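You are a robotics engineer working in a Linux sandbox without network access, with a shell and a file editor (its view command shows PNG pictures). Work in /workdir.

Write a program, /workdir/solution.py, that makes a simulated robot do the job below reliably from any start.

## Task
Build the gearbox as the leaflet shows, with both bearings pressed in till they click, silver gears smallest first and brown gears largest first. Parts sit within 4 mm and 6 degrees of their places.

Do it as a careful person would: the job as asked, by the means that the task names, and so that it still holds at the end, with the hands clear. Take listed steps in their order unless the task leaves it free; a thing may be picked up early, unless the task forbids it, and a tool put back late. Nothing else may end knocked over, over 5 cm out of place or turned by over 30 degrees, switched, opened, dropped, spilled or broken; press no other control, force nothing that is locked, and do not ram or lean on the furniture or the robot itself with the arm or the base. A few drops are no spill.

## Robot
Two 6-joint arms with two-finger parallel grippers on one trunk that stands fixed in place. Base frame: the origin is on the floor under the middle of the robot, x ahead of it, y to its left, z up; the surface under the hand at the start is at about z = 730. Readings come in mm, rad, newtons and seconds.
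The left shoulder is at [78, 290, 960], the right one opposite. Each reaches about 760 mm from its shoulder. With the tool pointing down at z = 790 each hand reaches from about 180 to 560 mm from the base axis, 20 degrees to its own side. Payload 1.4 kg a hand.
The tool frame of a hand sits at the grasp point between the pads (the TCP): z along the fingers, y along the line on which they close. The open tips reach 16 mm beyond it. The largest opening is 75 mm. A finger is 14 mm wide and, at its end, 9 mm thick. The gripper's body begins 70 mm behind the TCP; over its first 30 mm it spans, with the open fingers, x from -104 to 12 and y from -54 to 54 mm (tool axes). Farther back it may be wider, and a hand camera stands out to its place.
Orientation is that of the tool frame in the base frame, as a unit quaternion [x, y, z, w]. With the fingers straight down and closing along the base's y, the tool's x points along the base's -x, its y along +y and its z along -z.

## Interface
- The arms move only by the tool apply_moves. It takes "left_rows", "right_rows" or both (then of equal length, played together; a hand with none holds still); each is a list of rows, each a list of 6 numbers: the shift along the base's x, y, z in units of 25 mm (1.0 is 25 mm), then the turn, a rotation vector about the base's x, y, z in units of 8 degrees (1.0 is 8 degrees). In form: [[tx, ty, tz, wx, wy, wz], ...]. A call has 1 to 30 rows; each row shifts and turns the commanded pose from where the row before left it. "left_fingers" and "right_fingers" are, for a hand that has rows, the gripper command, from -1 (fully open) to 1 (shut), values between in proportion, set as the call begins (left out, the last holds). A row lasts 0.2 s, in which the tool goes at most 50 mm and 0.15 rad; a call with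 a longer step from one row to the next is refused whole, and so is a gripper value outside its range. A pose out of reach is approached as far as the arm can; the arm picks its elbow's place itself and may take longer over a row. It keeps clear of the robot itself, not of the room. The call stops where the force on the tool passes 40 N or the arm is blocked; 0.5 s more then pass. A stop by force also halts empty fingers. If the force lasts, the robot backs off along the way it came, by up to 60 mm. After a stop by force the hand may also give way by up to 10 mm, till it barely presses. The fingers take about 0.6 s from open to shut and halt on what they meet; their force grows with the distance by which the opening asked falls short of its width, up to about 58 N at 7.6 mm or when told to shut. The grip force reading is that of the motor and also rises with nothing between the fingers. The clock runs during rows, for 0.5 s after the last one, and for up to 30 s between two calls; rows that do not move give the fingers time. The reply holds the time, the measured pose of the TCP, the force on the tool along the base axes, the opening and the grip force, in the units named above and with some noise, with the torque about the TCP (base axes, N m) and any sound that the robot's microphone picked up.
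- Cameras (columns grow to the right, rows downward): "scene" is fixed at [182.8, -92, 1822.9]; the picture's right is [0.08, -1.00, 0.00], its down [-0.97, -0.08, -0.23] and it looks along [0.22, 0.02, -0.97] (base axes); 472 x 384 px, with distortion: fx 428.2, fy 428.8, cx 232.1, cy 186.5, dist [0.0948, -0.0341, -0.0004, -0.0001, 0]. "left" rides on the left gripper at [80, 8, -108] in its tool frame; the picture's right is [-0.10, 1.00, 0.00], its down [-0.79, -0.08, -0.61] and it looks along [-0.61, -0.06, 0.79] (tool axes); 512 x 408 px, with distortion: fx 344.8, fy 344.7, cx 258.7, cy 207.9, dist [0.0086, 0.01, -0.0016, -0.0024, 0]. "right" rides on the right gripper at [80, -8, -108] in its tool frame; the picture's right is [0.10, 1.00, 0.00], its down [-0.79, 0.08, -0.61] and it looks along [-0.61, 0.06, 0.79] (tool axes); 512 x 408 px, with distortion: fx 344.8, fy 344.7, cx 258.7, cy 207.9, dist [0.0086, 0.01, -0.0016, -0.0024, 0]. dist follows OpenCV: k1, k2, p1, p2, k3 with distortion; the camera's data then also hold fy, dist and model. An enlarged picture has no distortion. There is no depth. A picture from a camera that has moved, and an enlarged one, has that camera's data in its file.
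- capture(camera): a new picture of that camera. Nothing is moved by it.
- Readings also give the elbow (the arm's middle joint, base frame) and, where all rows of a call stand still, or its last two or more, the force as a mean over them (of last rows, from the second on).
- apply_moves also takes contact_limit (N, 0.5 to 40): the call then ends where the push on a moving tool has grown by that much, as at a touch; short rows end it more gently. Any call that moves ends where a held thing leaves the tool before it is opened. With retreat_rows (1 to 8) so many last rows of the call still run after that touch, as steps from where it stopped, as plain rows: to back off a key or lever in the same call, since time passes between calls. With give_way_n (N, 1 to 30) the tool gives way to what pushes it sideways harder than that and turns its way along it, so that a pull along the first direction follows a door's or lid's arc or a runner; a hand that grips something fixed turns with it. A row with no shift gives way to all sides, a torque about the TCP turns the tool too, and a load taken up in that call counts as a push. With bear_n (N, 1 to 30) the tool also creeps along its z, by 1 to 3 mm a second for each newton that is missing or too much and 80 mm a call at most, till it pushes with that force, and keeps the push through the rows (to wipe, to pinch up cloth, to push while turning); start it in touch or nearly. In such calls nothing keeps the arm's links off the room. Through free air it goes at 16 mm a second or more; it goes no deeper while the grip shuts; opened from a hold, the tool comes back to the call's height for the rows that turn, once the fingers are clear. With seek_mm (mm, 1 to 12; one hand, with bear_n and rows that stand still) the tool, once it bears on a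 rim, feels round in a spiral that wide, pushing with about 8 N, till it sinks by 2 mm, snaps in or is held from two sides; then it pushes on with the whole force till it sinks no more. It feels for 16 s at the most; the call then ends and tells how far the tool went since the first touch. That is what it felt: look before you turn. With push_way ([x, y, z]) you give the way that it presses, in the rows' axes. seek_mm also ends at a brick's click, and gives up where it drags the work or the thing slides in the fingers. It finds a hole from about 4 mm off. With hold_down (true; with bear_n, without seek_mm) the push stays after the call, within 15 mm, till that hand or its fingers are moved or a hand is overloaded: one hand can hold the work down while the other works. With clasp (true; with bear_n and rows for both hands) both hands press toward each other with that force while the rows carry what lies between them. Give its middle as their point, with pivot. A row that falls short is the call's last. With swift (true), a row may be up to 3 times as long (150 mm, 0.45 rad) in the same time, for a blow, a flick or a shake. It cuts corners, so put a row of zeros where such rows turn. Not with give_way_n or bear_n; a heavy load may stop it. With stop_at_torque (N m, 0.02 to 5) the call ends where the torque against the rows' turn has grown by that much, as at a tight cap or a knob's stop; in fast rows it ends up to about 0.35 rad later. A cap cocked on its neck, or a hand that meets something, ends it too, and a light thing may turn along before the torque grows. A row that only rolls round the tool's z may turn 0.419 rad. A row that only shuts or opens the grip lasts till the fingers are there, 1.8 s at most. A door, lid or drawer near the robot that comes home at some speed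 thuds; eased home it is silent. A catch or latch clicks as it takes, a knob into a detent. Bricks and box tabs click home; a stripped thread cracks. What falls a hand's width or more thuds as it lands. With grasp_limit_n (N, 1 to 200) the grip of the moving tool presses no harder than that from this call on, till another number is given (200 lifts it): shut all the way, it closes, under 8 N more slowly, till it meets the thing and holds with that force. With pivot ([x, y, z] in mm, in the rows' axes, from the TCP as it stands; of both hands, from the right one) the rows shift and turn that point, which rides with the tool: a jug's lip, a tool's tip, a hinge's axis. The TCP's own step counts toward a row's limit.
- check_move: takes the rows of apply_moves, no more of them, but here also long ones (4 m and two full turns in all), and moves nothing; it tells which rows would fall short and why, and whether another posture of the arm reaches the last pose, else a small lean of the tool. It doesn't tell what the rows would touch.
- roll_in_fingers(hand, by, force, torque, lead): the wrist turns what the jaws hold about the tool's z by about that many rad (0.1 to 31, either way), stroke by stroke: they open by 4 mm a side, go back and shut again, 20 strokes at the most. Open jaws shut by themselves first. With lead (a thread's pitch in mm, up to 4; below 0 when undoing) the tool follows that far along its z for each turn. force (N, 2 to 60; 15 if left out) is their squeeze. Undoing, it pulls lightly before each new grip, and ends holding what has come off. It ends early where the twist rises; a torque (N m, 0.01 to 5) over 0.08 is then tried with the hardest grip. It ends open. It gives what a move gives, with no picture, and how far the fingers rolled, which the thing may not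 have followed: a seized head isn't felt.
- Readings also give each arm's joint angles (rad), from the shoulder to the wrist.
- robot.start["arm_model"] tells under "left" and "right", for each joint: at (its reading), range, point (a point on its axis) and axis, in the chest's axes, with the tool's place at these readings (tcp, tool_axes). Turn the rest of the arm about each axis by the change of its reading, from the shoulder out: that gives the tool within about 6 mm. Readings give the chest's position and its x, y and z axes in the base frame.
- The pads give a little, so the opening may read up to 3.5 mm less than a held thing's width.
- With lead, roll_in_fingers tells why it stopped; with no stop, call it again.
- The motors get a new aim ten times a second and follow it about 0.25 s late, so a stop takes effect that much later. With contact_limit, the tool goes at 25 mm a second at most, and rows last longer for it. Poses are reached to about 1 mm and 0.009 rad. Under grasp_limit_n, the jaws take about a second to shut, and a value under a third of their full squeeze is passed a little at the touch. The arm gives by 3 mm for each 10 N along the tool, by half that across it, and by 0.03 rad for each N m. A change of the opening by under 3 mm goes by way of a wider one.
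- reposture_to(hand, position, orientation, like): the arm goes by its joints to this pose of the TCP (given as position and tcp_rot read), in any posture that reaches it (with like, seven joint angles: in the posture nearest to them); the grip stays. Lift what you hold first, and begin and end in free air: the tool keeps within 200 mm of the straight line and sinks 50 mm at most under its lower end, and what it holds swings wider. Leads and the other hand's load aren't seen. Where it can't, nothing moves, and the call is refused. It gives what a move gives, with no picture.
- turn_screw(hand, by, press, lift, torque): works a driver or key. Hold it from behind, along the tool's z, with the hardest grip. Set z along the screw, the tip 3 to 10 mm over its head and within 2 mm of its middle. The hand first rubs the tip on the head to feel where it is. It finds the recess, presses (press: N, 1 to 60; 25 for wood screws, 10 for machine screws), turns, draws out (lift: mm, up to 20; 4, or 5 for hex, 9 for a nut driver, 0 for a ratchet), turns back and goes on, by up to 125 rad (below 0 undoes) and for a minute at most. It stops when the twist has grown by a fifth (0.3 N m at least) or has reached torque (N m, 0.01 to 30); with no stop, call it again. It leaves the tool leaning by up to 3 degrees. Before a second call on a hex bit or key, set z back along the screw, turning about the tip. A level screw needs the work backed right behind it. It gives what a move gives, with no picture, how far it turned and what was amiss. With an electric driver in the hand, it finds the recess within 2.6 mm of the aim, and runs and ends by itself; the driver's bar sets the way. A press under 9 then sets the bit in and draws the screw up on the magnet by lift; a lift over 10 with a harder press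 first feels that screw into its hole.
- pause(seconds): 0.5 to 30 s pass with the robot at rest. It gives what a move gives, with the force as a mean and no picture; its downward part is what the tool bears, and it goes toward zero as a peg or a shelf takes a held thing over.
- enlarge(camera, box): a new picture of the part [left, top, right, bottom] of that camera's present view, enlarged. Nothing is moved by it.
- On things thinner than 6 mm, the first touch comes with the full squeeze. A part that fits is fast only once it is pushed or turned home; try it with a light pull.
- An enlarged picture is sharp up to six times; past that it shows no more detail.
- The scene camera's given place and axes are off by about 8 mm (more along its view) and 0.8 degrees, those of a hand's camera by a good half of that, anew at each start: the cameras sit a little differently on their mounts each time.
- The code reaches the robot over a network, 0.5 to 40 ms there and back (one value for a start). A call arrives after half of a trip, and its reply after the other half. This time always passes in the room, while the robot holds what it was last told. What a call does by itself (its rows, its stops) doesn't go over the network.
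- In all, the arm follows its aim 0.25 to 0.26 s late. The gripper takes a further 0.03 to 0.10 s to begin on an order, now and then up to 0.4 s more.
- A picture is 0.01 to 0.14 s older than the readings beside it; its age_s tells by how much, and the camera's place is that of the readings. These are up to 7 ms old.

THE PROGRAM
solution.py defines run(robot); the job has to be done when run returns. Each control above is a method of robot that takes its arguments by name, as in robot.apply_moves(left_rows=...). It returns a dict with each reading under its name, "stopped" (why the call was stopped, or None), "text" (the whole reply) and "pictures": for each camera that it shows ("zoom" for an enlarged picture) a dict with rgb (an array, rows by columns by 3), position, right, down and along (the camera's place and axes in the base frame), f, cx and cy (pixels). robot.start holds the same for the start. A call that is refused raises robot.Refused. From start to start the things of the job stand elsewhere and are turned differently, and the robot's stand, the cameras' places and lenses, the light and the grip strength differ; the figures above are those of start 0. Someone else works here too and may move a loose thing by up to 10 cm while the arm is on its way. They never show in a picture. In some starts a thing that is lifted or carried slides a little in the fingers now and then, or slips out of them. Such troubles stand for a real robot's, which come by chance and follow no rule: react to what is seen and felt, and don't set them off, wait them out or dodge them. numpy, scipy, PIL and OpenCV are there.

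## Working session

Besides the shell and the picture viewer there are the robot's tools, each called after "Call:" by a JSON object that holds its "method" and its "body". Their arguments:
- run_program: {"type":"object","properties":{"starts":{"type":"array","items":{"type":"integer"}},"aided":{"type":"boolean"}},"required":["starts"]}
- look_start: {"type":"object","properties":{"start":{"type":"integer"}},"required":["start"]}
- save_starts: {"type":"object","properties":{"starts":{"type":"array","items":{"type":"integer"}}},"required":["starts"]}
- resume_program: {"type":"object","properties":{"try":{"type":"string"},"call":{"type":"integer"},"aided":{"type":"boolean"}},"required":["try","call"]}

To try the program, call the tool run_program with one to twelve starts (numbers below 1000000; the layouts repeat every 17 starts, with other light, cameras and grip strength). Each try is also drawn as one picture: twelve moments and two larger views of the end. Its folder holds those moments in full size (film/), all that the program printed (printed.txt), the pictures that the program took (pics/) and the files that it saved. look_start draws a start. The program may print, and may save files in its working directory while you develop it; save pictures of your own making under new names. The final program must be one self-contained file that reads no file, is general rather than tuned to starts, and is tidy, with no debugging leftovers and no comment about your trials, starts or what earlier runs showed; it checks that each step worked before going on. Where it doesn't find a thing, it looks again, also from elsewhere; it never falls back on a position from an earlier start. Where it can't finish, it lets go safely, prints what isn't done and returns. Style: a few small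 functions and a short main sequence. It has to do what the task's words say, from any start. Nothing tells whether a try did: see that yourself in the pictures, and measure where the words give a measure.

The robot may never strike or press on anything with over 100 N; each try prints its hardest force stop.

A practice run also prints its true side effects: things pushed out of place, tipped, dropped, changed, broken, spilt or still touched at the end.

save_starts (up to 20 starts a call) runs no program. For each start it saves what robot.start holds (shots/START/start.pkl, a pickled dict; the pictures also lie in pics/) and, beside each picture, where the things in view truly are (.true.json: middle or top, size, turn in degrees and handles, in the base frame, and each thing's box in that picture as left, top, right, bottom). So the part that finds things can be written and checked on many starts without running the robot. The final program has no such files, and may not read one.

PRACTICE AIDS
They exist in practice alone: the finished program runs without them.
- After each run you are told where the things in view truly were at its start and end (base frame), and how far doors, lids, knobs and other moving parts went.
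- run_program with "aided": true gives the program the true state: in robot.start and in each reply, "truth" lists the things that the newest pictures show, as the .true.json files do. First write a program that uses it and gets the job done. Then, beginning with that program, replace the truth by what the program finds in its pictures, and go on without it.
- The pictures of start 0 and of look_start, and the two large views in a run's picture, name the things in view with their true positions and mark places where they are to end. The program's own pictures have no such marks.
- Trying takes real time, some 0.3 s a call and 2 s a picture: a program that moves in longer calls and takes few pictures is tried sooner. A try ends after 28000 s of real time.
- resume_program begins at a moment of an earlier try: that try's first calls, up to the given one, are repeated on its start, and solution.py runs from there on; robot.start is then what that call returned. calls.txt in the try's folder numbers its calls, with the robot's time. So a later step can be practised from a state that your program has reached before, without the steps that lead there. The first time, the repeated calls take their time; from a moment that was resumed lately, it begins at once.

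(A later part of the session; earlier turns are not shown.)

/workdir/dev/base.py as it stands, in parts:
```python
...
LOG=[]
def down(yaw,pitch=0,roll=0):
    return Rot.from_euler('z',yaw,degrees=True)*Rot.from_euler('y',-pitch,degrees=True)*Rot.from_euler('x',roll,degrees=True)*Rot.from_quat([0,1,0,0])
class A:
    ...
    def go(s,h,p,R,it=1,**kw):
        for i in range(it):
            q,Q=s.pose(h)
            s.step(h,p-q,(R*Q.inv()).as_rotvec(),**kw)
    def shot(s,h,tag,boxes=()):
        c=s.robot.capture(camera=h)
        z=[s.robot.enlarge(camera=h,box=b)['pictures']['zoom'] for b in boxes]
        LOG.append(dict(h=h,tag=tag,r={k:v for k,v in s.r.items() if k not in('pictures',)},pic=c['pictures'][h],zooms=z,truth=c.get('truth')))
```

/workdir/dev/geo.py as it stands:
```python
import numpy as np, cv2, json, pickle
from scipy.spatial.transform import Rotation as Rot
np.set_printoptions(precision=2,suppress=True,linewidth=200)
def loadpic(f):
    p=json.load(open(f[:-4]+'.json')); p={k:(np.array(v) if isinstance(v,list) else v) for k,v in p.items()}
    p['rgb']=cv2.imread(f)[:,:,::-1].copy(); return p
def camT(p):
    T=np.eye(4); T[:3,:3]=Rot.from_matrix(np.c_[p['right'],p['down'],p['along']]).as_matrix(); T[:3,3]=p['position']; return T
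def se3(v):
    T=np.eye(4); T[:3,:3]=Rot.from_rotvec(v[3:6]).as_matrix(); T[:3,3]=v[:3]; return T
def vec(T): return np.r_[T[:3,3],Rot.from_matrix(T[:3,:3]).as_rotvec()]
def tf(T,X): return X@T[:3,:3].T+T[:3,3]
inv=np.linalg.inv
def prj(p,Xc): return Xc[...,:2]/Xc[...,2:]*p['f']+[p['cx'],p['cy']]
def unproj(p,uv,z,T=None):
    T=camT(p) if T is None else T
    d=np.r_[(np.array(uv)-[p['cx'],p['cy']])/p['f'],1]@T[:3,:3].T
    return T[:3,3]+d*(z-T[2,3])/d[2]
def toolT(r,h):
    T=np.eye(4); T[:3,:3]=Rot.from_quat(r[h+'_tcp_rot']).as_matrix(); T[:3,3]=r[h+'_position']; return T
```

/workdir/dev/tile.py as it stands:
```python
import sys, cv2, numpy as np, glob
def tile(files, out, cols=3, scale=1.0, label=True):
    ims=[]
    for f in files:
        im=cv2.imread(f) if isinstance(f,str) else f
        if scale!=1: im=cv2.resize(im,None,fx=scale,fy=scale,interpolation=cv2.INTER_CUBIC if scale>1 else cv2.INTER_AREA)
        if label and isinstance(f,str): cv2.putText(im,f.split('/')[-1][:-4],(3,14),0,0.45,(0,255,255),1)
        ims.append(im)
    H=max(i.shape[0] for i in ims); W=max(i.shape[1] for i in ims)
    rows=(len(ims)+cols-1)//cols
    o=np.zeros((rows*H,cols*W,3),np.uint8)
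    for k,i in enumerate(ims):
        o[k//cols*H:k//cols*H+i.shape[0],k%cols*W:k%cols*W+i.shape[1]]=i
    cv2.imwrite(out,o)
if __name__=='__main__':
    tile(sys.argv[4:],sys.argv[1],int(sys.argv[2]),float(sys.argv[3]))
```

View /workdir/dev/t.png

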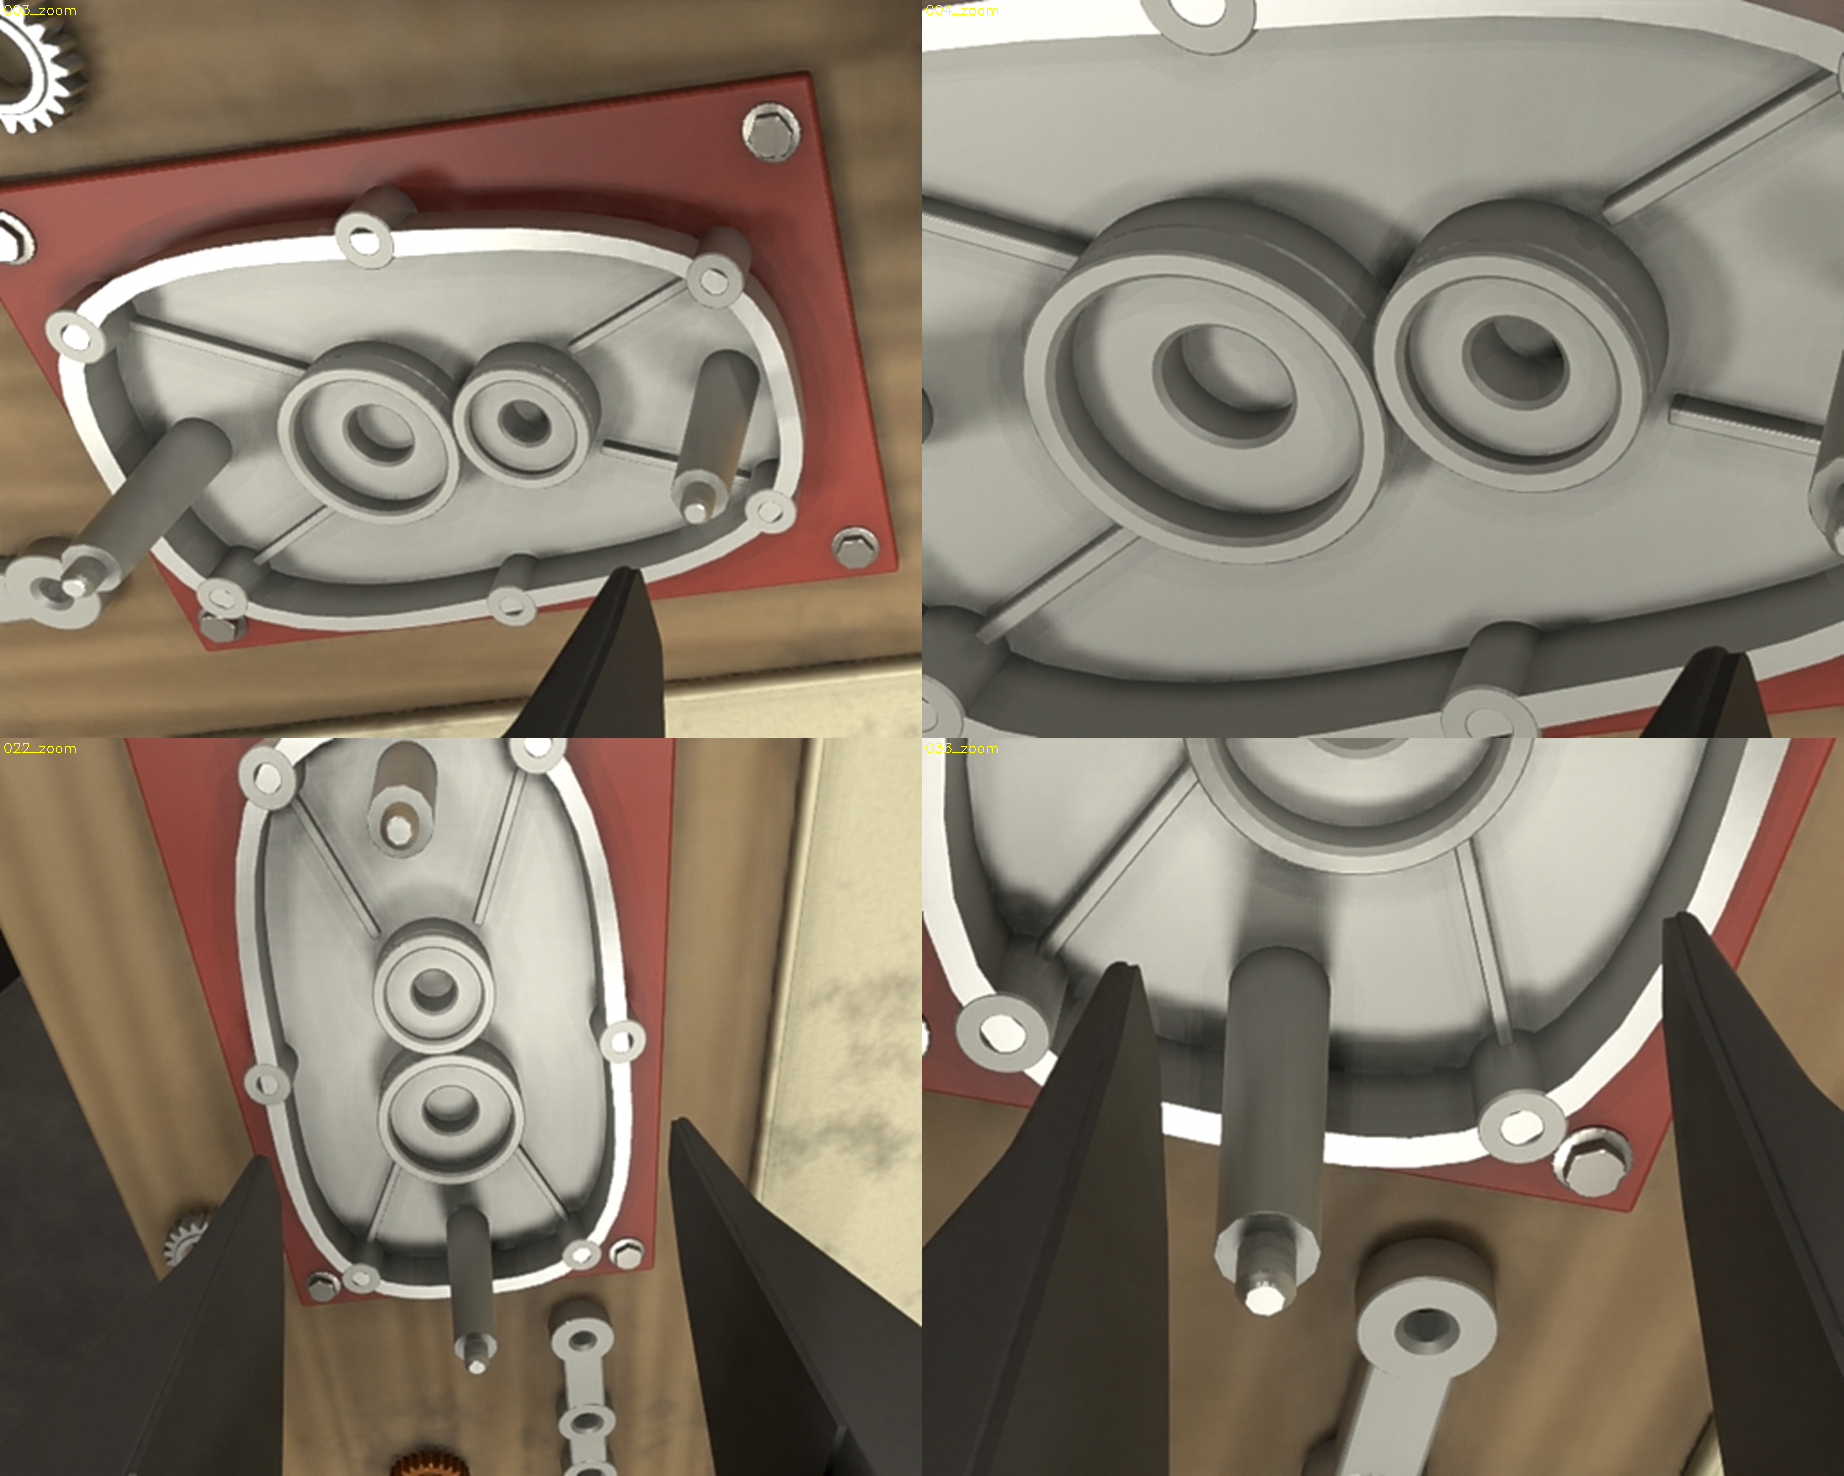

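```bash
cd /workdir; cat > solution.py <<'E'
import sys; sys.path.insert(0,'/workdir/dev')
from base import *
def run(robot):
    a=A(robot); rng=np.random.default_rng(1)
    blk=[t for t in robot.start['truth'] if t['name']=='shaft block'][0]['centre']
    H=np.array([blk[0],blk[1]-204,760.])
    for h,sg in(('left',-1),('right',1)):
        o='right' if h=='left' else 'left'
        a.go(o,np.array([300,sg*400,980.]),down(sg*20))
        for k in range(16):
            yaw=sg*(rng.uniform(0,130) if k<10 else 90); pitch=rng.uniform(-35,5) if k<10 else 0
            R=down(yaw,pitch,rng.uniform(-10,10) if k<10 else 0)
            z=rng.uniform(890,930) if k<10 else 890
            v=R.apply([-0.4,0,0.92]); c=R.apply([80,0,-108])
            cam=H+v*((z+c[2]-H[2])/v[2]); P=cam-c+np.r_[rng.uniform(-15,15,2),0]
            if k>=10: P=H+[0,0,130]+np.array([[0,0,30],[10,0,0],[-10,0,0],[0,10,0],[0,-10,0],[0,0,0]][k-10])
            a.go(h,P,R,still=2)
            a.shot(h,'house',[[0,0,512,408],[156,30,356,190]])
    pickle.dump(dict(log=LOG,start=robot.start,H=H),open('log.pkl','wb'))
E
```

```text
(no output)
```

Call:
{"method": "run_program", "body": {"starts": [0,1,12], "aided": true}}

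```text
start 0: the program ran to its end; ended at 55 s after 130 calls; force stops 0; side effects: none; picture: runs/007_start0/film.png
truly, at the start (base frame, mm): silver gear shaft middle [324.0, 161.0, 777.0], turned -79.0 degrees; small silver gear middle [271.0, -85.0, 736.0], turned -106.0 degrees; medium silver gear middle [510.0, -319.0, 736.0], turned 180.0 degrees; large silver gear middle [555.0, -241.0, 740.0], turned -61.0 degrees; brown gear shaft middle [272.0, 164.0, 769.0], turned -168.0 degrees; large brown gear middle [554.0, 60.0, 740.0], turned -5.0 degrees; medium brown gear middle [606.0, 319.0, 736.0], turned -103.0 degrees; small brown gear middle [338.0, -251.0, 736.0], turned -164.0 degrees; shaft bridge middle [420.0, -231.0, 736.0], turned -89.0 degrees; small red-sealed bearing middle [633.0, 134.0, 734.0], turned -151.0 degrees; large red-sealed bearing middle [538.0, 134.0, 740.0], turned 179.0 degrees; cork clutch disc middle [368.0, -435.0, 744.0], turned -90.0 degrees; shaft block middle [376.0, 202.0, 742.0], turned -91.0 degrees; cork clutch disc middle [368.0, -579.0, 744.0], turned -76.0 degrees; ribbed drain board middle [440.0, -507.0, 736.0], turned -90.0 degrees; cork clutch disc middle [512.0, -435.0, 744.0], turned -62.0 degrees
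truly, at the end (base frame, mm): silver gear shaft middle [324.0, 161.0, 777.0], turned -79.0 degrees; small silver gear middle [271.0, -85.0, 736.0], turned -106.0 degrees; medium silver gear middle [510.0, -319.0, 736.0], turned 180.0 degrees; large silver gear middle [555.0, -241.0, 740.0], turned -61.0 degrees; brown gear shaft middle [272.0, 164.0, 769.0], turned -168.0 degrees; large brown gear middle [554.0, 60.0, 740.0], turned -5.0 degrees; medium brown gear middle [606.0, 319.0, 736.0], turned -103.0 degrees; small brown gear middle [338.0, -251.0, 736.0], turned -164.0 degrees; shaft bridge middle [420.0, -231.0, 736.0], turned -89.0 degrees; small red-sealed bearing middle [633.0, 134.0, 734.0], turned -151.0 degrees; large red-sealed bearing middle [538.0, 134.0, 740.0], turned 179.0 degrees; long gear tray middle [545.0, -5.0, 735.0], turned -90.0 degrees; yellow bump stop middle [340.0, 480.0, 741.0], turned -90.0 degrees; shaft block middle [376.0, 202.0, 742.0], turned -91.0 degrees; black spring cap middle [440.0, 460.0, 739.0], turned -90.0 degrees; gearbox leaflet middle [786.0, 5.0, 863.0], turned -96.0 degrees

start 1: the program ran to its end; ended at 50 s after 130 calls; force stops 0; side effects: none; picture: runs/007_start1/film.png
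truly, at the start (base frame, mm): small silver gear middle [599.0, -205.0, 740.0], turned 18.0 degrees; medium silver gear middle [402.0, -403.0, 736.0], turned 132.0 degrees; large silver gear middle [263.0, -129.0, 736.0], turned 61.0 degrees; brown gear shaft middle [298.0, 59.0, 777.0], turned -49.0 degrees; large brown gear middle [445.0, -287.0, 736.0], turned 39.0 degrees; medium brown gear middle [568.0, -116.0, 740.0], turned -7.0 degrees; small brown gear middle [599.0, -332.0, 740.0], turned 170.0 degrees; shaft bridge middle [301.0, -339.0, 736.0], turned 121.0 degrees; small red-sealed bearing middle [470.0, 112.0, 734.0], turned 84.0 degrees; large red-sealed bearing middle [260.0, -23.0, 736.0], turned 167.0 degrees; shaft block middle [375.0, 103.0, 742.0], turned -90.0 degrees; long gear tray middle [560.0, -120.0, 735.0], turned -89.0 degrees; cork clutch disc middle [368.0, -535.0, 744.0], turned -90.0 degrees; yellow bump stop middle [340.0, 380.0, 741.0], turned -90.0 degrees; black spring cap middle [440.0, 360.0, 739.0], turned -90.0 degrees; cork clutch disc middle [512.0, -535.0, 744.0], turned -62.0 degrees
truly, at the end (base frame, mm): small silver gear middle [599.0, -205.0, 740.0], turned 18.0 degrees; medium silver gear middle [402.0, -403.0, 736.0], turned 132.0 degrees; large silver gear middle [263.0, -129.0, 736.0], turned 61.0 degrees; brown gear shaft middle [298.0, 59.0, 777.0], turned -49.0 degrees; large brown gear middle [445.0, -287.0, 736.0], turned 39.0 degrees; medium brown gear middle [568.0, -116.0, 740.0], turned -7.0 degrees; small brown gear middle [599.0, -332.0, 740.0], turned 170.0 degrees; shaft bridge middle [301.0, -339.0, 736.0], turned 121.0 degrees; small red-sealed bearing middle [470.0, 112.0, 734.0],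 turned 84.0 degrees; large red-sealed bearing middle [260.0, -23.0, 736.0], turned 167.0 degrees; yellow bump stop middle [340.0, 380.0, 741.0], turned -90.0 degrees; long gear tray middle [560.0, -120.0, 735.0], turned -89.0 degrees; shaft block middle [375.0, 103.0, 742.0], turned -90.0 degrees; spring collar middle [340.0, 610.0, 739.0], turned -90.0 degrees; red shock spring middle [510.0, 600.0, 787.0], turned -90.0 degrees; gearbox leaflet middle [769.0, -61.0, 863.0], turned -98.0 degrees

start 12: the program ran to its end; ended at 58 s after 130 calls; force stops 0; side effects: none; picture: runs/007_start12/film.png
truly, at the start (base frame, mm): silver gear shaft middle [313.0, 171.0, 748.0], turned -3.0 degrees; small silver gear middle [631.0, -44.0, 736.0], turned -93.0 degrees; medium silver gear middle [632.0, -290.0, 736.0], turned -178.0 degrees; large silver gear middle [324.0, -149.0, 736.0], turned 152.0 degrees; brown gear shaft middle [389.0, -117.0, 777.0], turned -6.0 degrees; large brown gear middle [543.0, -34.0, 740.0], turned -175.0 degrees; medium brown gear middle [555.0, 221.0, 740.0], turned 128.0 degrees; small brown gear middle [575.0, -127.0, 740.0], turned 92.0 degrees; shaft bridge middle [365.0, -220.0, 736.0], turned -14.0 degrees; small red-sealed bearing middle [584.0, 313.0, 734.0], turned 3.0 degrees; large red-sealed bearing middle [433.0, 313.0, 736.0], turned -56.0 degrees; cork clutch disc middle [368.0, -435.0, 744.0], turned -90.0 degrees; shaft block middle [375.0, 203.0, 742.0], turned -90.0 degrees; cork clutch disc middle [368.0, -579.0, 744.0], turned -76.0 degrees; ribbed drain board middle [440.0, -507.0, 736.0], turned -90.0 degrees; cork clutch disc middle [512.0, -435.0, 744.0], turned -62.0 degrees
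truly, at the end (base frame, mm): silver gear shaft middle [313.0, 171.0, 748.0], turned -3.0 degrees; small silver gear middle [631.0, -44.0, 736.0], turned -93.0 degrees; medium silver gear middle [632.0, -290.0, 736.0], turned -178.0 degrees; large silver gear middle [324.0, -149.0, 736.0], turned 152.0 degrees; brown gear shaft middle [389.0, -117.0, 777.0], turned -6.0 degrees; large brown gear middle [543.0, -34.0, 740.0], turned -175.0 degrees; medium brown gear middle [555.0, 221.0, 740.0], turned 128.0 degrees; small brown gear middle [575.0, -127.0, 740.0], turned 92.0 degrees; shaft bridge middle [365.0, -220.0, 736.0], turned -14.0 degrees; small red-sealed bearing middle [584.0, 313.0, 734.0], turned 3.0 degrees; large red-sealed bearing middle [433.0, 313.0, 736.0], turned -56.0 degrees; long gear tray middle [545.0, -5.0, 735.0], turned -90.0 degrees; shaft block middle [375.0, 203.0, 742.0], turned -90.0 degrees; black spring cap middle [440.0, 460.0, 739.0], turned -90.0 degrees; spring collar middle [340.0, 710.0, 739.0], turned -90.0 degrees; gearbox leaflet middle [775.0, -29.0, 863.0], turned -87.0 degrees
```

```bash
cd /workdir; ls -l --time-style=full-iso runs/007*/{solution.py,log.pkl}; df -h . | tail -1
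```

```text
-rw-r--r-- 1 agent agent 62418806 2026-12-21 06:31:29.179376464 +0000 runs/007_start0/log.pkl
-rw-r--r-- 1 agent agent     1053 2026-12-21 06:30:12.534230271 +0000 runs/007_start0/solution.py
-rw-r--r-- 1 agent agent 62421987 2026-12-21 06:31:26.371376464 +0000 runs/007_start1/log.pkl
-rw-r--r-- 1 agent agent     1053 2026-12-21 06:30:10.888435893 +0000 runs/007_start1/solution.py
-rw-r--r-- 1 agent agent 62421219 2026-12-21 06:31:27.303376464 +0000 runs/007_start12/log.pkl
-rw-r--r-- 1 agent agent     1053 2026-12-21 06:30:10.953848462 +0000 runs/007_start12/solution.py
/dev/vda        252G  1.7G   80G   3% /
```

```bash
cd /workdir/dev; cat > edge.py <<'E'
from geo import *
def grads(rgb,sigma=1.0):
    im=np.sqrt(rgb.astype(np.float32)/255+0.02)
    im=cv2.GaussianBlur(im,(0,0),sigma)
    return cv2.Sobel(im,-1,1,0,scale=1/8),cv2.Sobel(im,-1,0,1,scale=1/8)
def field(g,eps=0.006):
    gx,gy=g
    a=(gx*gx-gy*gy).mean(2); b=(2*gx*gy).mean(2); m=(gx*gx+gy*gy).mean(2)+eps**2
    return np.dstack([a/m,b/m])
def samp(im,uv):
    sh=uv.shape[:-1]; m=uv.reshape(sh[0],-1,2).astype(np.float32)
    return cv2.remap(im,m,None,cv2.INTER_LINEAR,borderMode=cv2.BORDER_CONSTANT).reshape(*sh,-1)
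def circ(c,r,n=None,step=2.5):
    n=n or max(10,int(2*np.pi*r/step)); a=np.arange(n)*2*np.pi/n
    return np.c_[c[0]+r*np.cos(a),c[1]+r*np.sin(a),np.full(n,c[2]),-np.sin(a),np.cos(a),0*a]
def line(a,b,n):
    a=np.array(a,float); b=np.array(b,float); t=(np.arange(n)+.5)/n
    return np.c_[a+t[:,None]*(b-a),np.tile((b-a)/np.linalg.norm(b-a),(n,1))]
def proj_edges(p,T,E):
    X=tf(T,E[:,:3]); uv=prj(p,X); t=prj(p,X+0.1*E[:,3:6]@T[:3,:3].T)-uv
    t/=np.linalg.norm(t,axis=1,keepdims=True)+1e-9
    return X,uv,np.c_[-t[:,1],t[:,0]]
def find_edges(g,uv,n,rng,soft=None):
    s=np.arange(-rng-1,rng+1.1,0.5 if rng<5 else 1.0); P=uv[:,None]+s[None,:,None]*n[:,None]
    gx,gy=samp(g[0],P),samp(g[1],P)
    gn=gx*n[:,None,:1]+gy*n[:,None,1:]; gt=-gx*n[:,None,1:]+gy*n[:,None,:1]
    m=np.sqrt((gn**2).mean(2)); ok=m>2*np.sqrt((gt**2).mean(2))
    pk=(m[:,1:-1]>m[:,:-2])&(m[:,1:-1]>=m[:,2:])&ok[:,1:-1]
    q=m[:,1:-1]; st=q/(q+0.01)*pk*np.exp(-0.5*(s[1:-1]/(soft or rng*0.7))**2)
    k=st.argmax(1)+1; i=np.arange(len(uv)); a,b,c=m[i,k-1],m[i,k],m[i,k+1]
    d=s[k]+(s[1]-s[0])*0.5*(a-c)/np.minimum(a-2*b+c,-1e-9)
    w=np.where(st.max(1)>0,b**2/(b**2+0.006**2),0)
    return np.where(w>0,d,0),w
def refine(p,g,T,E,ranges=(6,4,3,2,2)):
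    for rg in ranges:
        X,uv,n=proj_edges(p,T,E); d,w=find_edges(g,uv,n,rg)
        c=X.mean(0); z=X[:,2]
        a=p['f']*np.c_[n[:,0]/z,n[:,1]/z,-(n*X[:,:2]).sum(1)/z**2]
        J=np.c_[a,np.cross(X-c,a)]; x=np.zeros(6)
        for _ in range(4):
            W=w/(1+((d-J@x)/(rg*0.3))**2)
            x=np.linalg.solve(J.T@(J*W[:,None])+np.diag([1e-2]*3+[10]*3),J.T@(W*d))
        D=se3(x); D[:3,3]+=c-D[:3,:3]@c; T=D@T
    return T
def score(p,F,T,E):
    X,uv,n=proj_edges(p,T,E); f=samp(F,uv[:,None])[:,0]
    ins=(uv>0).all(1)&(uv<F.shape[1::-1]).all(1)
    return (f[:,0]*(n[:,0]**2-n[:,1]**2)+f[:,1]*2*n[:,0]*n[:,1])[ins].sum()/max(ins.sum(),1)
def search(p,F,T,E,rots,scales,reach):
    k=0.5; Fs=cv2.GaussianBlur(cv2.resize(F,None,fx=k,fy=k,interpolation=cv2.INTER_AREA),(0,0),0.8)
    r=int(reach*k); Fp=cv2.copyMakeBorder(Fs,r,r,r,r,cv2.BORDER_CONSTANT); res=[]
    c=tf(T,E[:,:3].mean(0))
    for a in rots:
        for s in scales:
            D=se3(np.r_[c*(s-1),c/np.linalg.norm(c)*np.radians(a)]); T1=D@T
            X,uv,n=proj_edges(p,T1,E); ij=np.round((uv+.5)*k-.5).astype(int)
            ok=(ij>=0).all(1)&(ij<Fs.shape[1::-1]).all(1)
            tm=np.zeros_like(Fs); np.add.at(tm,(ij[ok,1],ij[ok,0]),np.c_[n[:,0]**2-n[:,1]**2,2*n[:,0]*n[:,1]][ok])
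            m=cv2.matchTemplate(Fp,tm,cv2.TM_CCORR); _,v,_,l=cv2.minMaxLoc(m)
            c2=np.r_[c[:2]/c[2]+(np.array(l)-r)/k/p['f'],1]
            Rr=Rot.align_vectors([c2],[c])[0].as_rotvec()
            res.append((v/ok.sum(),se3(np.r_[0,0,0,Rr])@T1))
    res.sort(key=lambda t:-t[0]); return res
def draw(p,T,E,s=2,col=(0,255,0),im=None):
    if im is None: im=cv2.resize(p['rgb'][:,:,::-1],None,fx=s,fy=s,interpolation=cv2.INTER_CUBIC)
    for u in (prj(p,tf(T,E[:,:3]))+.5)*s-.5:
        if np.abs(u).max()<1e4: cv2.circle(im,(int(u[0]*16),int(u[1]*16)),14,col,-1,cv2.LINE_AA,4)
    return im
E
cat > hmodel.py <<'E'
from edge import *
P0=dict(pz=8.,bx=63,by=103,bz=10,br=8,oz=30,orad=7,oin=3.3,o1x=56,o2x=34.3,o2y=84.5,o3x=42,o3y=-84,
 sy=21.5,sr=18,sr2=15.2,sz=30,shr=7,shz=24,ly=-21.5,lr=24,lr2=21.2,lz=30,lhr=9.5,lhz=22,
 p1y=78,p2y=-78,psz=82,psr=7,ptz=92,ptr=2.3,rz=30,rw=5)
NR=25
TH=np.linspace(-np.pi/2,np.pi/2,NR)
for i,t in enumerate(TH): P0['r%d'%i]=(abs(np.cos(t)/57.5)**3.2+abs(np.sin(t)/101)**3.2)**(-1/3.2)
from scipy.interpolate import CubicSpline
def model(P,names=False):
    L=[]
    for sx in (1,-1):
        L+=[('plate',line([sx*75,-115,P['pz']],[sx*75,115,P['pz']],50)),('plate',line([-75,sx*115,P['pz']],[75,sx*115,P['pz']],34))]
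        for sy in(1,-1): L.append(('bolt',circ([sx*P['bx'],sy*P['by'],P['bz']],P['br'],16)))
        for x,y in((P['o1x'],0),(P['o2x'],P['o2y']),(P['o3x'],P['o3y'])):
            L+=[('boss',circ([sx*x,y,P['oz']],P['orad'],16)),('bossin',circ([sx*x,y,P['oz']],P['oin'],10))]
        cs=CubicSpline(TH,[P['r%d'%i] for i in range(NR)],bc_type='clamped'); t=np.radians(np.arange(-89,90,2.))
        r,dr=cs(t),cs(t,1); X=np.c_[r*np.cos(t),r*np.sin(t)]; D=np.c_[dr*np.cos(t)-r*np.sin(t),dr*np.sin(t)+r*np.cos(t)]; D/=np.linalg.norm(D,axis=1,keepdims=True)
        deg=np.degrees(t); ok=(abs(deg)>8)&(abs(deg-68)>5)&(abs(deg+63.5)>5)
        for o in (0,P['rw']):
            Y=X-o*np.c_[D[:,1],-D[:,0]]
            L.append(('rim',np.c_[sx*Y[:,0],Y[:,1],np.full(len(t),P['rz']),sx*D[:,0],D[:,1],0*t][ok]))
    for k in 'sl':
        L+=[('seat',circ([0,P[k+'y'],P[k+'z']],P[k+'r'],40)),('seat2',circ([0,P[k+'y'],P[k+'z']],P[k+'r2'],40)),('hole',circ([0,P[k+'y'],P[k+'hz']],P[k+'hr'],24))]
    for k in ('p1y','p2y'):
        L+=[('post',circ([0,P[k],P['psz']],P['psr'],20)),('tip',circ([0,P[k],P['ptz']],P['ptr'],10))]
    if names: return np.concatenate([[n]*len(e) for n,e in L])
    return np.vstack([e for n,e in L])
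E
cat > t2.py <<'E'
from hmodel import *
from tile import tile
E=model(P0); out=[]; V=[]
for s in (0,1,12):
    D=pickle.load(open(f'/workdir/runs/007_start{s}/log.pkl','rb')); H=se3([D['H'][0],D['H'][1],730,0,0,0])
    for i,L in enumerate(D['log']):
        p=L['zooms'][0]; g=grads(p['rgb']); F=field(g); T0=inv(camT(p))@H
        res=search(p,F,T0,E,range(-6,7,2),(0.94,0.97,1,1.03,1.06),70)
        c=[refine(p,g,T,E,(8,6,4,3,2)) for v,T in res[:4]]; sc=[score(p,F,T,E) for T in c]; T=c[np.argmax(sc)]
        V.append(dict(s=s,i=i,T=T))
        if i%4==0: print(s,i,np.array(sc))
        if s==0 and i in(0,1,2,10,17,18): out.append(draw(p,T,E,1.2))
pickle.dump(V,open('V.pkl','wb')); tile(out,'t.png',3)
E
time python3 t2.py
```

```text
0 0 [0.7  0.65 0.7  0.66]
0 4 [0.65 0.65 0.65 0.65]
0 8 [0.67 0.65 0.68 0.67]
0 12 [0.69 0.69 0.68 0.68]
0 16 [0.65 0.64 0.64 0.64]
0 20 [0.66 0.66 0.64 0.65]
0 24 [0.64 0.68 0.64 0.65]
0 28 [0.66 0.69 0.67 0.66]
1 0 [0.67 0.67 0.67 0.67]
1 4 [0.67 0.67 0.67 0.67]
1 8 [0.66 0.66 0.66 0.66]
1 12 [0.65 0.65 0.66 0.65]
1 16 [0.71 0.7  0.69 0.71]
1 20 [0.69 0.69 0.66 0.67]
1 24 [0.68 0.68 0.68 0.69]
1 28 [0.67 0.66 0.68 0.67]
12 0 [0.69 0.68 0.7  0.69]
12 4 [0.65 0.65 0.56 0.63]
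12 8 [0.61 0.65 0.61 0.57]
12 12 [0.63 0.68 0.6  0.66]
12 16 [0.61 0.64 0.62 0.64]
12 20 [0.66 0.67 0.66 0.66]
12 24 [0.64 0.64 0.58 0.63]
12 28 [0.7  0.66 0.7  0.65]
real	2m5.424s
user	2m4.688s
sys	0m0.491s
```

View /workdir/dev/t.png

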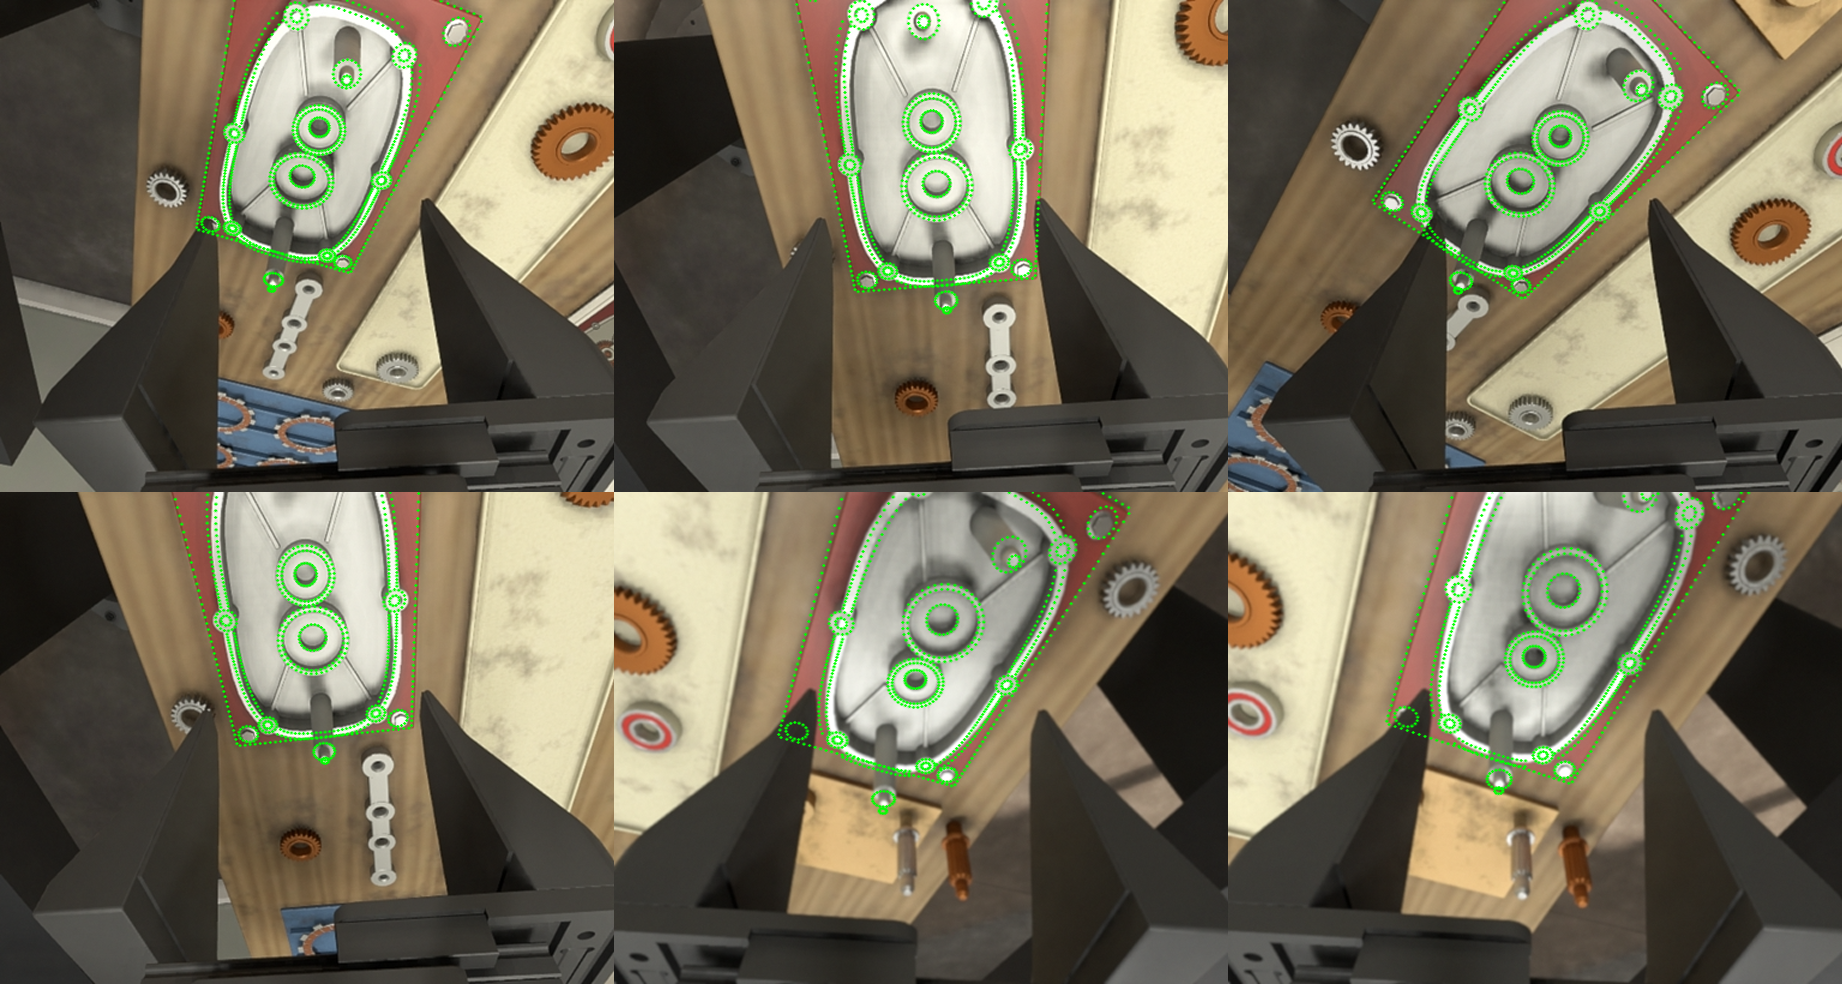

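```bash
cd /workdir/dev; cat > ba.py <<'E'
from edge import *
def shape_ba(model,P,keys,views,ranges,mask=None,lam=1e-1,vis=None):
    # views: dict(T=cam_from_model, pics=[(p,g,weight)])
    for rg in ranges:
        E=model(P); dE=[]
        for k in keys:
            Q=dict(P); Q[k]+=0.01; dE.append((model(Q)[:,:3]-E[:,:3])/0.01)
        dE=np.stack(dE,-1); K=len(keys); S=np.eye(K)*lam; b=np.zeros(K); st=[]; allr=[]
        for v in views:
            Js=[];Ks=[];ds=[];ws=[]; T=v['T']; c=tf(T,E[:,:3]).mean(0)
            for p,g,sc in v['pics']:
                X,uv,n=proj_edges(p,T,E); d,w=find_edges(g,uv,n,rg*sc); z=X[:,2]
                if mask is not None: w=w*mask
                if vis is not None: w=w*vis(P,T,E)
                a=p['f']*np.c_[n[:,0]/z,n[:,1]/z,-(n*X[:,:2]).sum(1)/z**2]
                w=w/(1+(d/(rg*sc*0.35))**2)
                Js.append(np.c_[a,np.cross(X-c,a)]); Ks.append(np.einsum('ni,nik->nk',a@T[:3,:3],dE)); ds.append(d); ws.append(w)
            J,Kk,d,w=map(np.concatenate,(Js,Ks,ds,ws)); allr.append(np.sqrt((w*d*d).sum()/w.sum()))
            A=J.T@(J*w[:,None])+np.diag([1e-2]*3+[1]*3); B=J.T@(Kk*w[:,None]); Ai=np.linalg.inv(A); ja=J.T@(w*d)
            S+=Kk.T@(Kk*w[:,None])-B.T@Ai@B; b+=Kk.T@(w*d)-B.T@Ai@ja; st.append((Ai,B,ja,c))
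        dp=np.linalg.solve(S,b)
        for k,x in zip(keys,dp): P[k]+=x
        for v,(Ai,B,ja,c) in zip(views,st):
            x=Ai@(ja-B@dp); D=se3(x); D[:3,3]+=c-D[:3,:3]@c; v['T']=D@v['T']
        print(rg,'rms %.3f'%np.mean(allr),'maxstep %.2f'%abs(dp).max())
    return P
E
cat > t3.py <<'E'
from hmodel import *
from ba import shape_ba
V=pickle.load(open('V.pkl','rb')); views=[]
for s in (0,1,12):
    D=pickle.load(open(f'/workdir/runs/007_start{s}/log.pkl','rb'))['log']
    for v in V:
        if v['s']==s and (v['i']%16<11):
            z=D[v['i']]['zooms']; v['pics']=[(z[0],grads(z[0]['rgb'],0.8),1),(z[1],grads(z[1]['rgb'],1.0),1.5)]; views.append(v)
P=dict(P0); N=model(P,True)
k1=[k for k in P if k!='pz' and not k.startswith('r')]
P=shape_ba(model,P,k1,views,[5]*4+[3]*5,mask=N!='rim')
print({k:round(float(P[k]),2) for k in k1})
g=np.stack(np.meshgrid(np.arange(-125,125,.25),np.arange(85,-85,-.25)),-1)
acc=0;cnt=0
for v in views:
    p=v['pics'][0][0]; uv=prj(p,tf(v['T'],np.dstack([g[...,1],-g[...,0],np.full(g.shape[:2],P['oz'])])))
    im=samp(p['rgb'].astype(np.float32),uv); m=im.sum(2)>0; acc=acc+im; cnt=cnt+m
cv2.imwrite('t.png',(acc/cnt[...,None])[:,:,::-1])
pickle.dump((P,[{k:v[k] for k in('s','i','T')} for v in views]),open('P.pkl','wb'))
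E
time python3 t3.py
```

```text
5 rms 1.151 maxstep 2.58
5 rms 0.899 maxstep 1.56
5 rms 0.811 maxstep 0.79
5 rms 0.777 maxstep 0.46
3 rms 0.577 maxstep 0.47
3 rms 0.554 maxstep 0.13
3 rms 0.549 maxstep 0.07
3 rms 0.548 maxstep 0.04
3 rms 0.546 maxstep 0.03
{'bx': 63.43, 'by': 104.0, 'bz': 8.61, 'br': 7.37, 'oz': 30.18, 'orad': 7.27, 'oin': 3.34, 'o1x': 56.8, 'o2x': 34.89, 'o2y': 84.66, 'o3x': 42.08, 'o3y': -84.73, 'sy': 21.7, 'sr': 18.13, 'sr2': 15.4, 'sz': 29.98, 'shr': 7.3, 'shz': 26.2, 'ly': -21.79, 'lr': 24.2, 'lr2': 21.4, 'lz': 29.93, 'lhr': 9.9, 'lhz': 21.68, 'p1y': 78.52, 'p2y': -78.63, 'psz': 78.37, 'psr': 6.97, 'ptz': 86.97, 'ptr': 2.54}[ WARN:0@20.537] global loadsave.cpp:1063 imwrite_ Unsupported depth image for selected encoder is fallbacked to CV_8U.

real	0m20.884s
user	0m21.723s
sys	0m7.326s
```

View /workdir/dev/t.png

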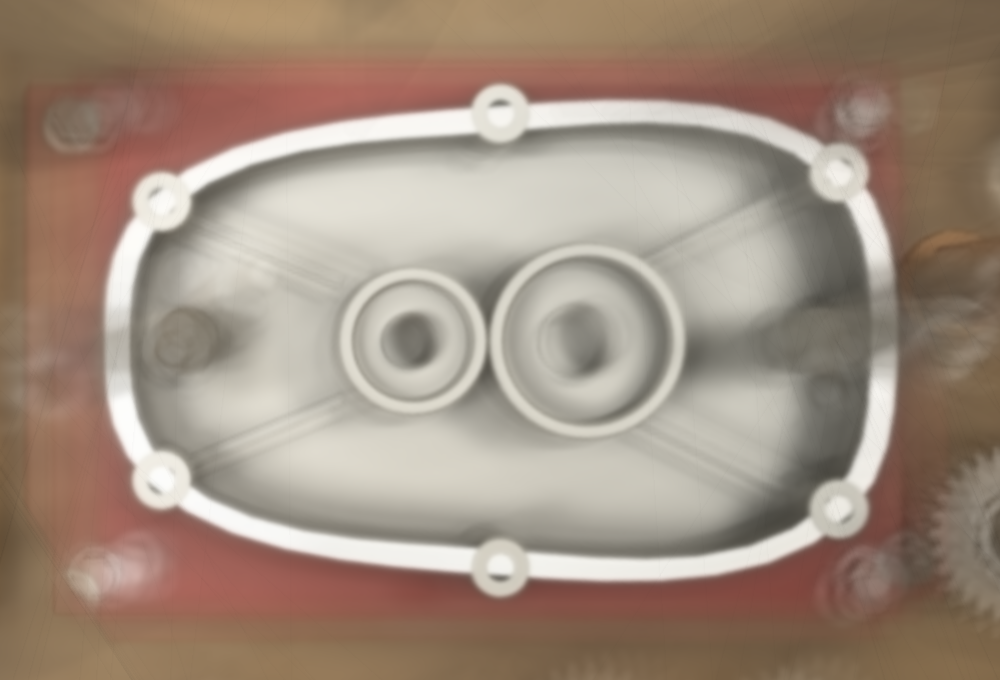

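```bash
cd /workdir/dev; cat > hmodel2.py <<'E'
from edge import *
def rim(w,k,L,e,z):
    t=np.linspace(0,2*np.pi,4000); c,s=np.cos(t),np.sin(t)
    y=L*np.sign(s)*abs(s)**e; x=(w-k*y)*np.sign(c)*abs(c)**e
    d=np.r_[0,np.cumsum(np.hypot(np.diff(x),np.diff(y)))]; u=(np.arange(180)+.5)/180*d[-1]
    f=lambda u:np.c_[np.interp(u,d,x),np.interp(u,d,y),0*u+z]
    D=f(u+.5)-f(u-.5); return np.c_[f(u),D/np.linalg.norm(D,axis=1,keepdims=True)]
R0=rim(56.5,.06,95,.66,0)
OK=np.min([np.hypot(abs(R0[:,0])-x,R0[:,1]-y) for x,y in((56.4,0),(34.6,84),(41.8,-84))],0)>10
def model(P,names=False):
    L=[]
    for sx in (1,-1):
        L+=[('plate',line([sx*P['px'],-112,P['pz']],[sx*P['px'],112,P['pz']],50)),('plate',line([-72,sx*P['py'],P['pz']],[72,sx*P['py'],P['pz']],34))]
        for sy in(1,-1): L.append(('bolt',circ([sx*P['bx'],sy*P['by'],P['bz']],P['br'],16)))
        for x,y in((P['o1x'],0),(P['o2x'],P['o2y']),(P['o3x'],P['o3y'])):
            L+=[('boss',circ([sx*x,y,P['oz']],P['orad'],16)),('bossin',circ([sx*x,y,P['oz']],P['oin'],10))]
    for o in 'oi': L.append(('rim',rim(P[o+'w'],P[o+'k']/100,P[o+'L'],P[o+'e']/100,P['rz'])[OK]))
    for k in 'sl':
        L+=[('seat',circ([0,P[k+'y'],P[k+'z']],P[k+'r'],40)),('seat2',circ([0,P[k+'y'],P[k+'z']],P[k+'r2'],40)),('hole',circ([0,P[k+'y'],P[k+'hz']],P[k+'hr'],24))]
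    for k in ('p1y','p2y'):
        L+=[('post',circ([0,P[k],P['psz']],P['psr'],20)),('tip',circ([0,P[k],P['ptz']],P['ptr'],10))]
    if names: return np.concatenate([[n]*len(e) for n,e in L])
    return np.vstack([e for n,e in L])
E
cat > t4.py <<'E'
from hmodel2 import *
from ba import shape_ba
from tile import tile
P,V=pickle.load(open('P.pkl','rb')); views=[]
P={k:v*0.9927 for k,v in P.items() if not(k[0]=='r')}; P.update(p1y=78,p2y=-78,px=74.5,py=114.3,rz=29.8,ow=59,ok=6,oL=98,oe=66,iw=53,ik=6,iL=92,ie=66,lz=30)
for s in (0,1,12):
    D=pickle.load(open(f'/workdir/runs/007_start{s}/log.pkl','rb'))['log']
    for v in V:
        if v['s']==s:
            v['T'][:3,3]*=0.9927
            z=D[v['i']]['zooms']; v['pics']=[(z[0],grads(z[0]['rgb'],0.8),1),(z[1],grads(z[1]['rgb'],1.0),1.5)]; views.append(v)
k1=[k for k in P if k not in('lz','p1y','p2y')]
P=shape_ba(model,P,k1,views,[5]*5+[3]*4+[2]*3)
print({k:round(float(P[k]),2) for k in P})
pickle.dump(P,open('P2.pkl','wb')); E=model(P)
tile([draw(views[i]['pics'][j][0],views[i]['T'],E,1.8) for i,j in((0,0),(0,1),(25,0),(35,1))],'t.png',2)
E
time python3 t4.py
```

```text
5 rms 0.933 maxstep 3.57
5 rms 0.702 maxstep 0.56
5 rms 0.688 maxstep 0.17
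5 rms 0.684 maxstep 0.08
5 rms 0.684 maxstep 0.04
3 rms 0.539 maxstep 0.20
3 rms 0.533 maxstep 0.06
3 rms 0.532 maxstep 0.04
3 rms 0.531 maxstep 0.02
2 rms 0.465 maxstep 0.07
2 rms 0.463 maxstep 0.05
2 rms 0.461 maxstep 0.05
{'pz': 8.88, 'bx': 62.96, 'by': 103.21, 'bz': 8.91, 'br': 7.31, 'oz': 30.19, 'orad': 7.22, 'oin': 3.31, 'o1x': 56.37, 'o2x': 34.63, 'o2y': 84.03, 'o3x': 41.8, 'o3y': -84.09, 'sy': 21.55, 'sr': 18.0, 'sr2': 15.28, 'sz': 29.96, 'shr': 7.26, 'shz': 26.24, 'ly': -21.62, 'lr': 24.01, 'lr2': 21.24, 'lz': 30.0, 'lhr': 9.83, 'lhz': 21.86, 'p1y': 78.0, 'p2y': -78.0, 'psz': 77.83, 'psr': 6.91, 'ptz': 86.44, 'ptr': 2.52, 'px': 74.34, 'py': 114.16, 'rz': 30.06, 'ow': 58.16, 'ok': 6.57, 'oL': 98.2, 'oe': 67.22, 'iw': 52.27, 'ik': 6.72, 'iL': 91.62, 'ie': 61.66}
real	0m14.999s
user	0m19.704s
sys	0m4.343s
```

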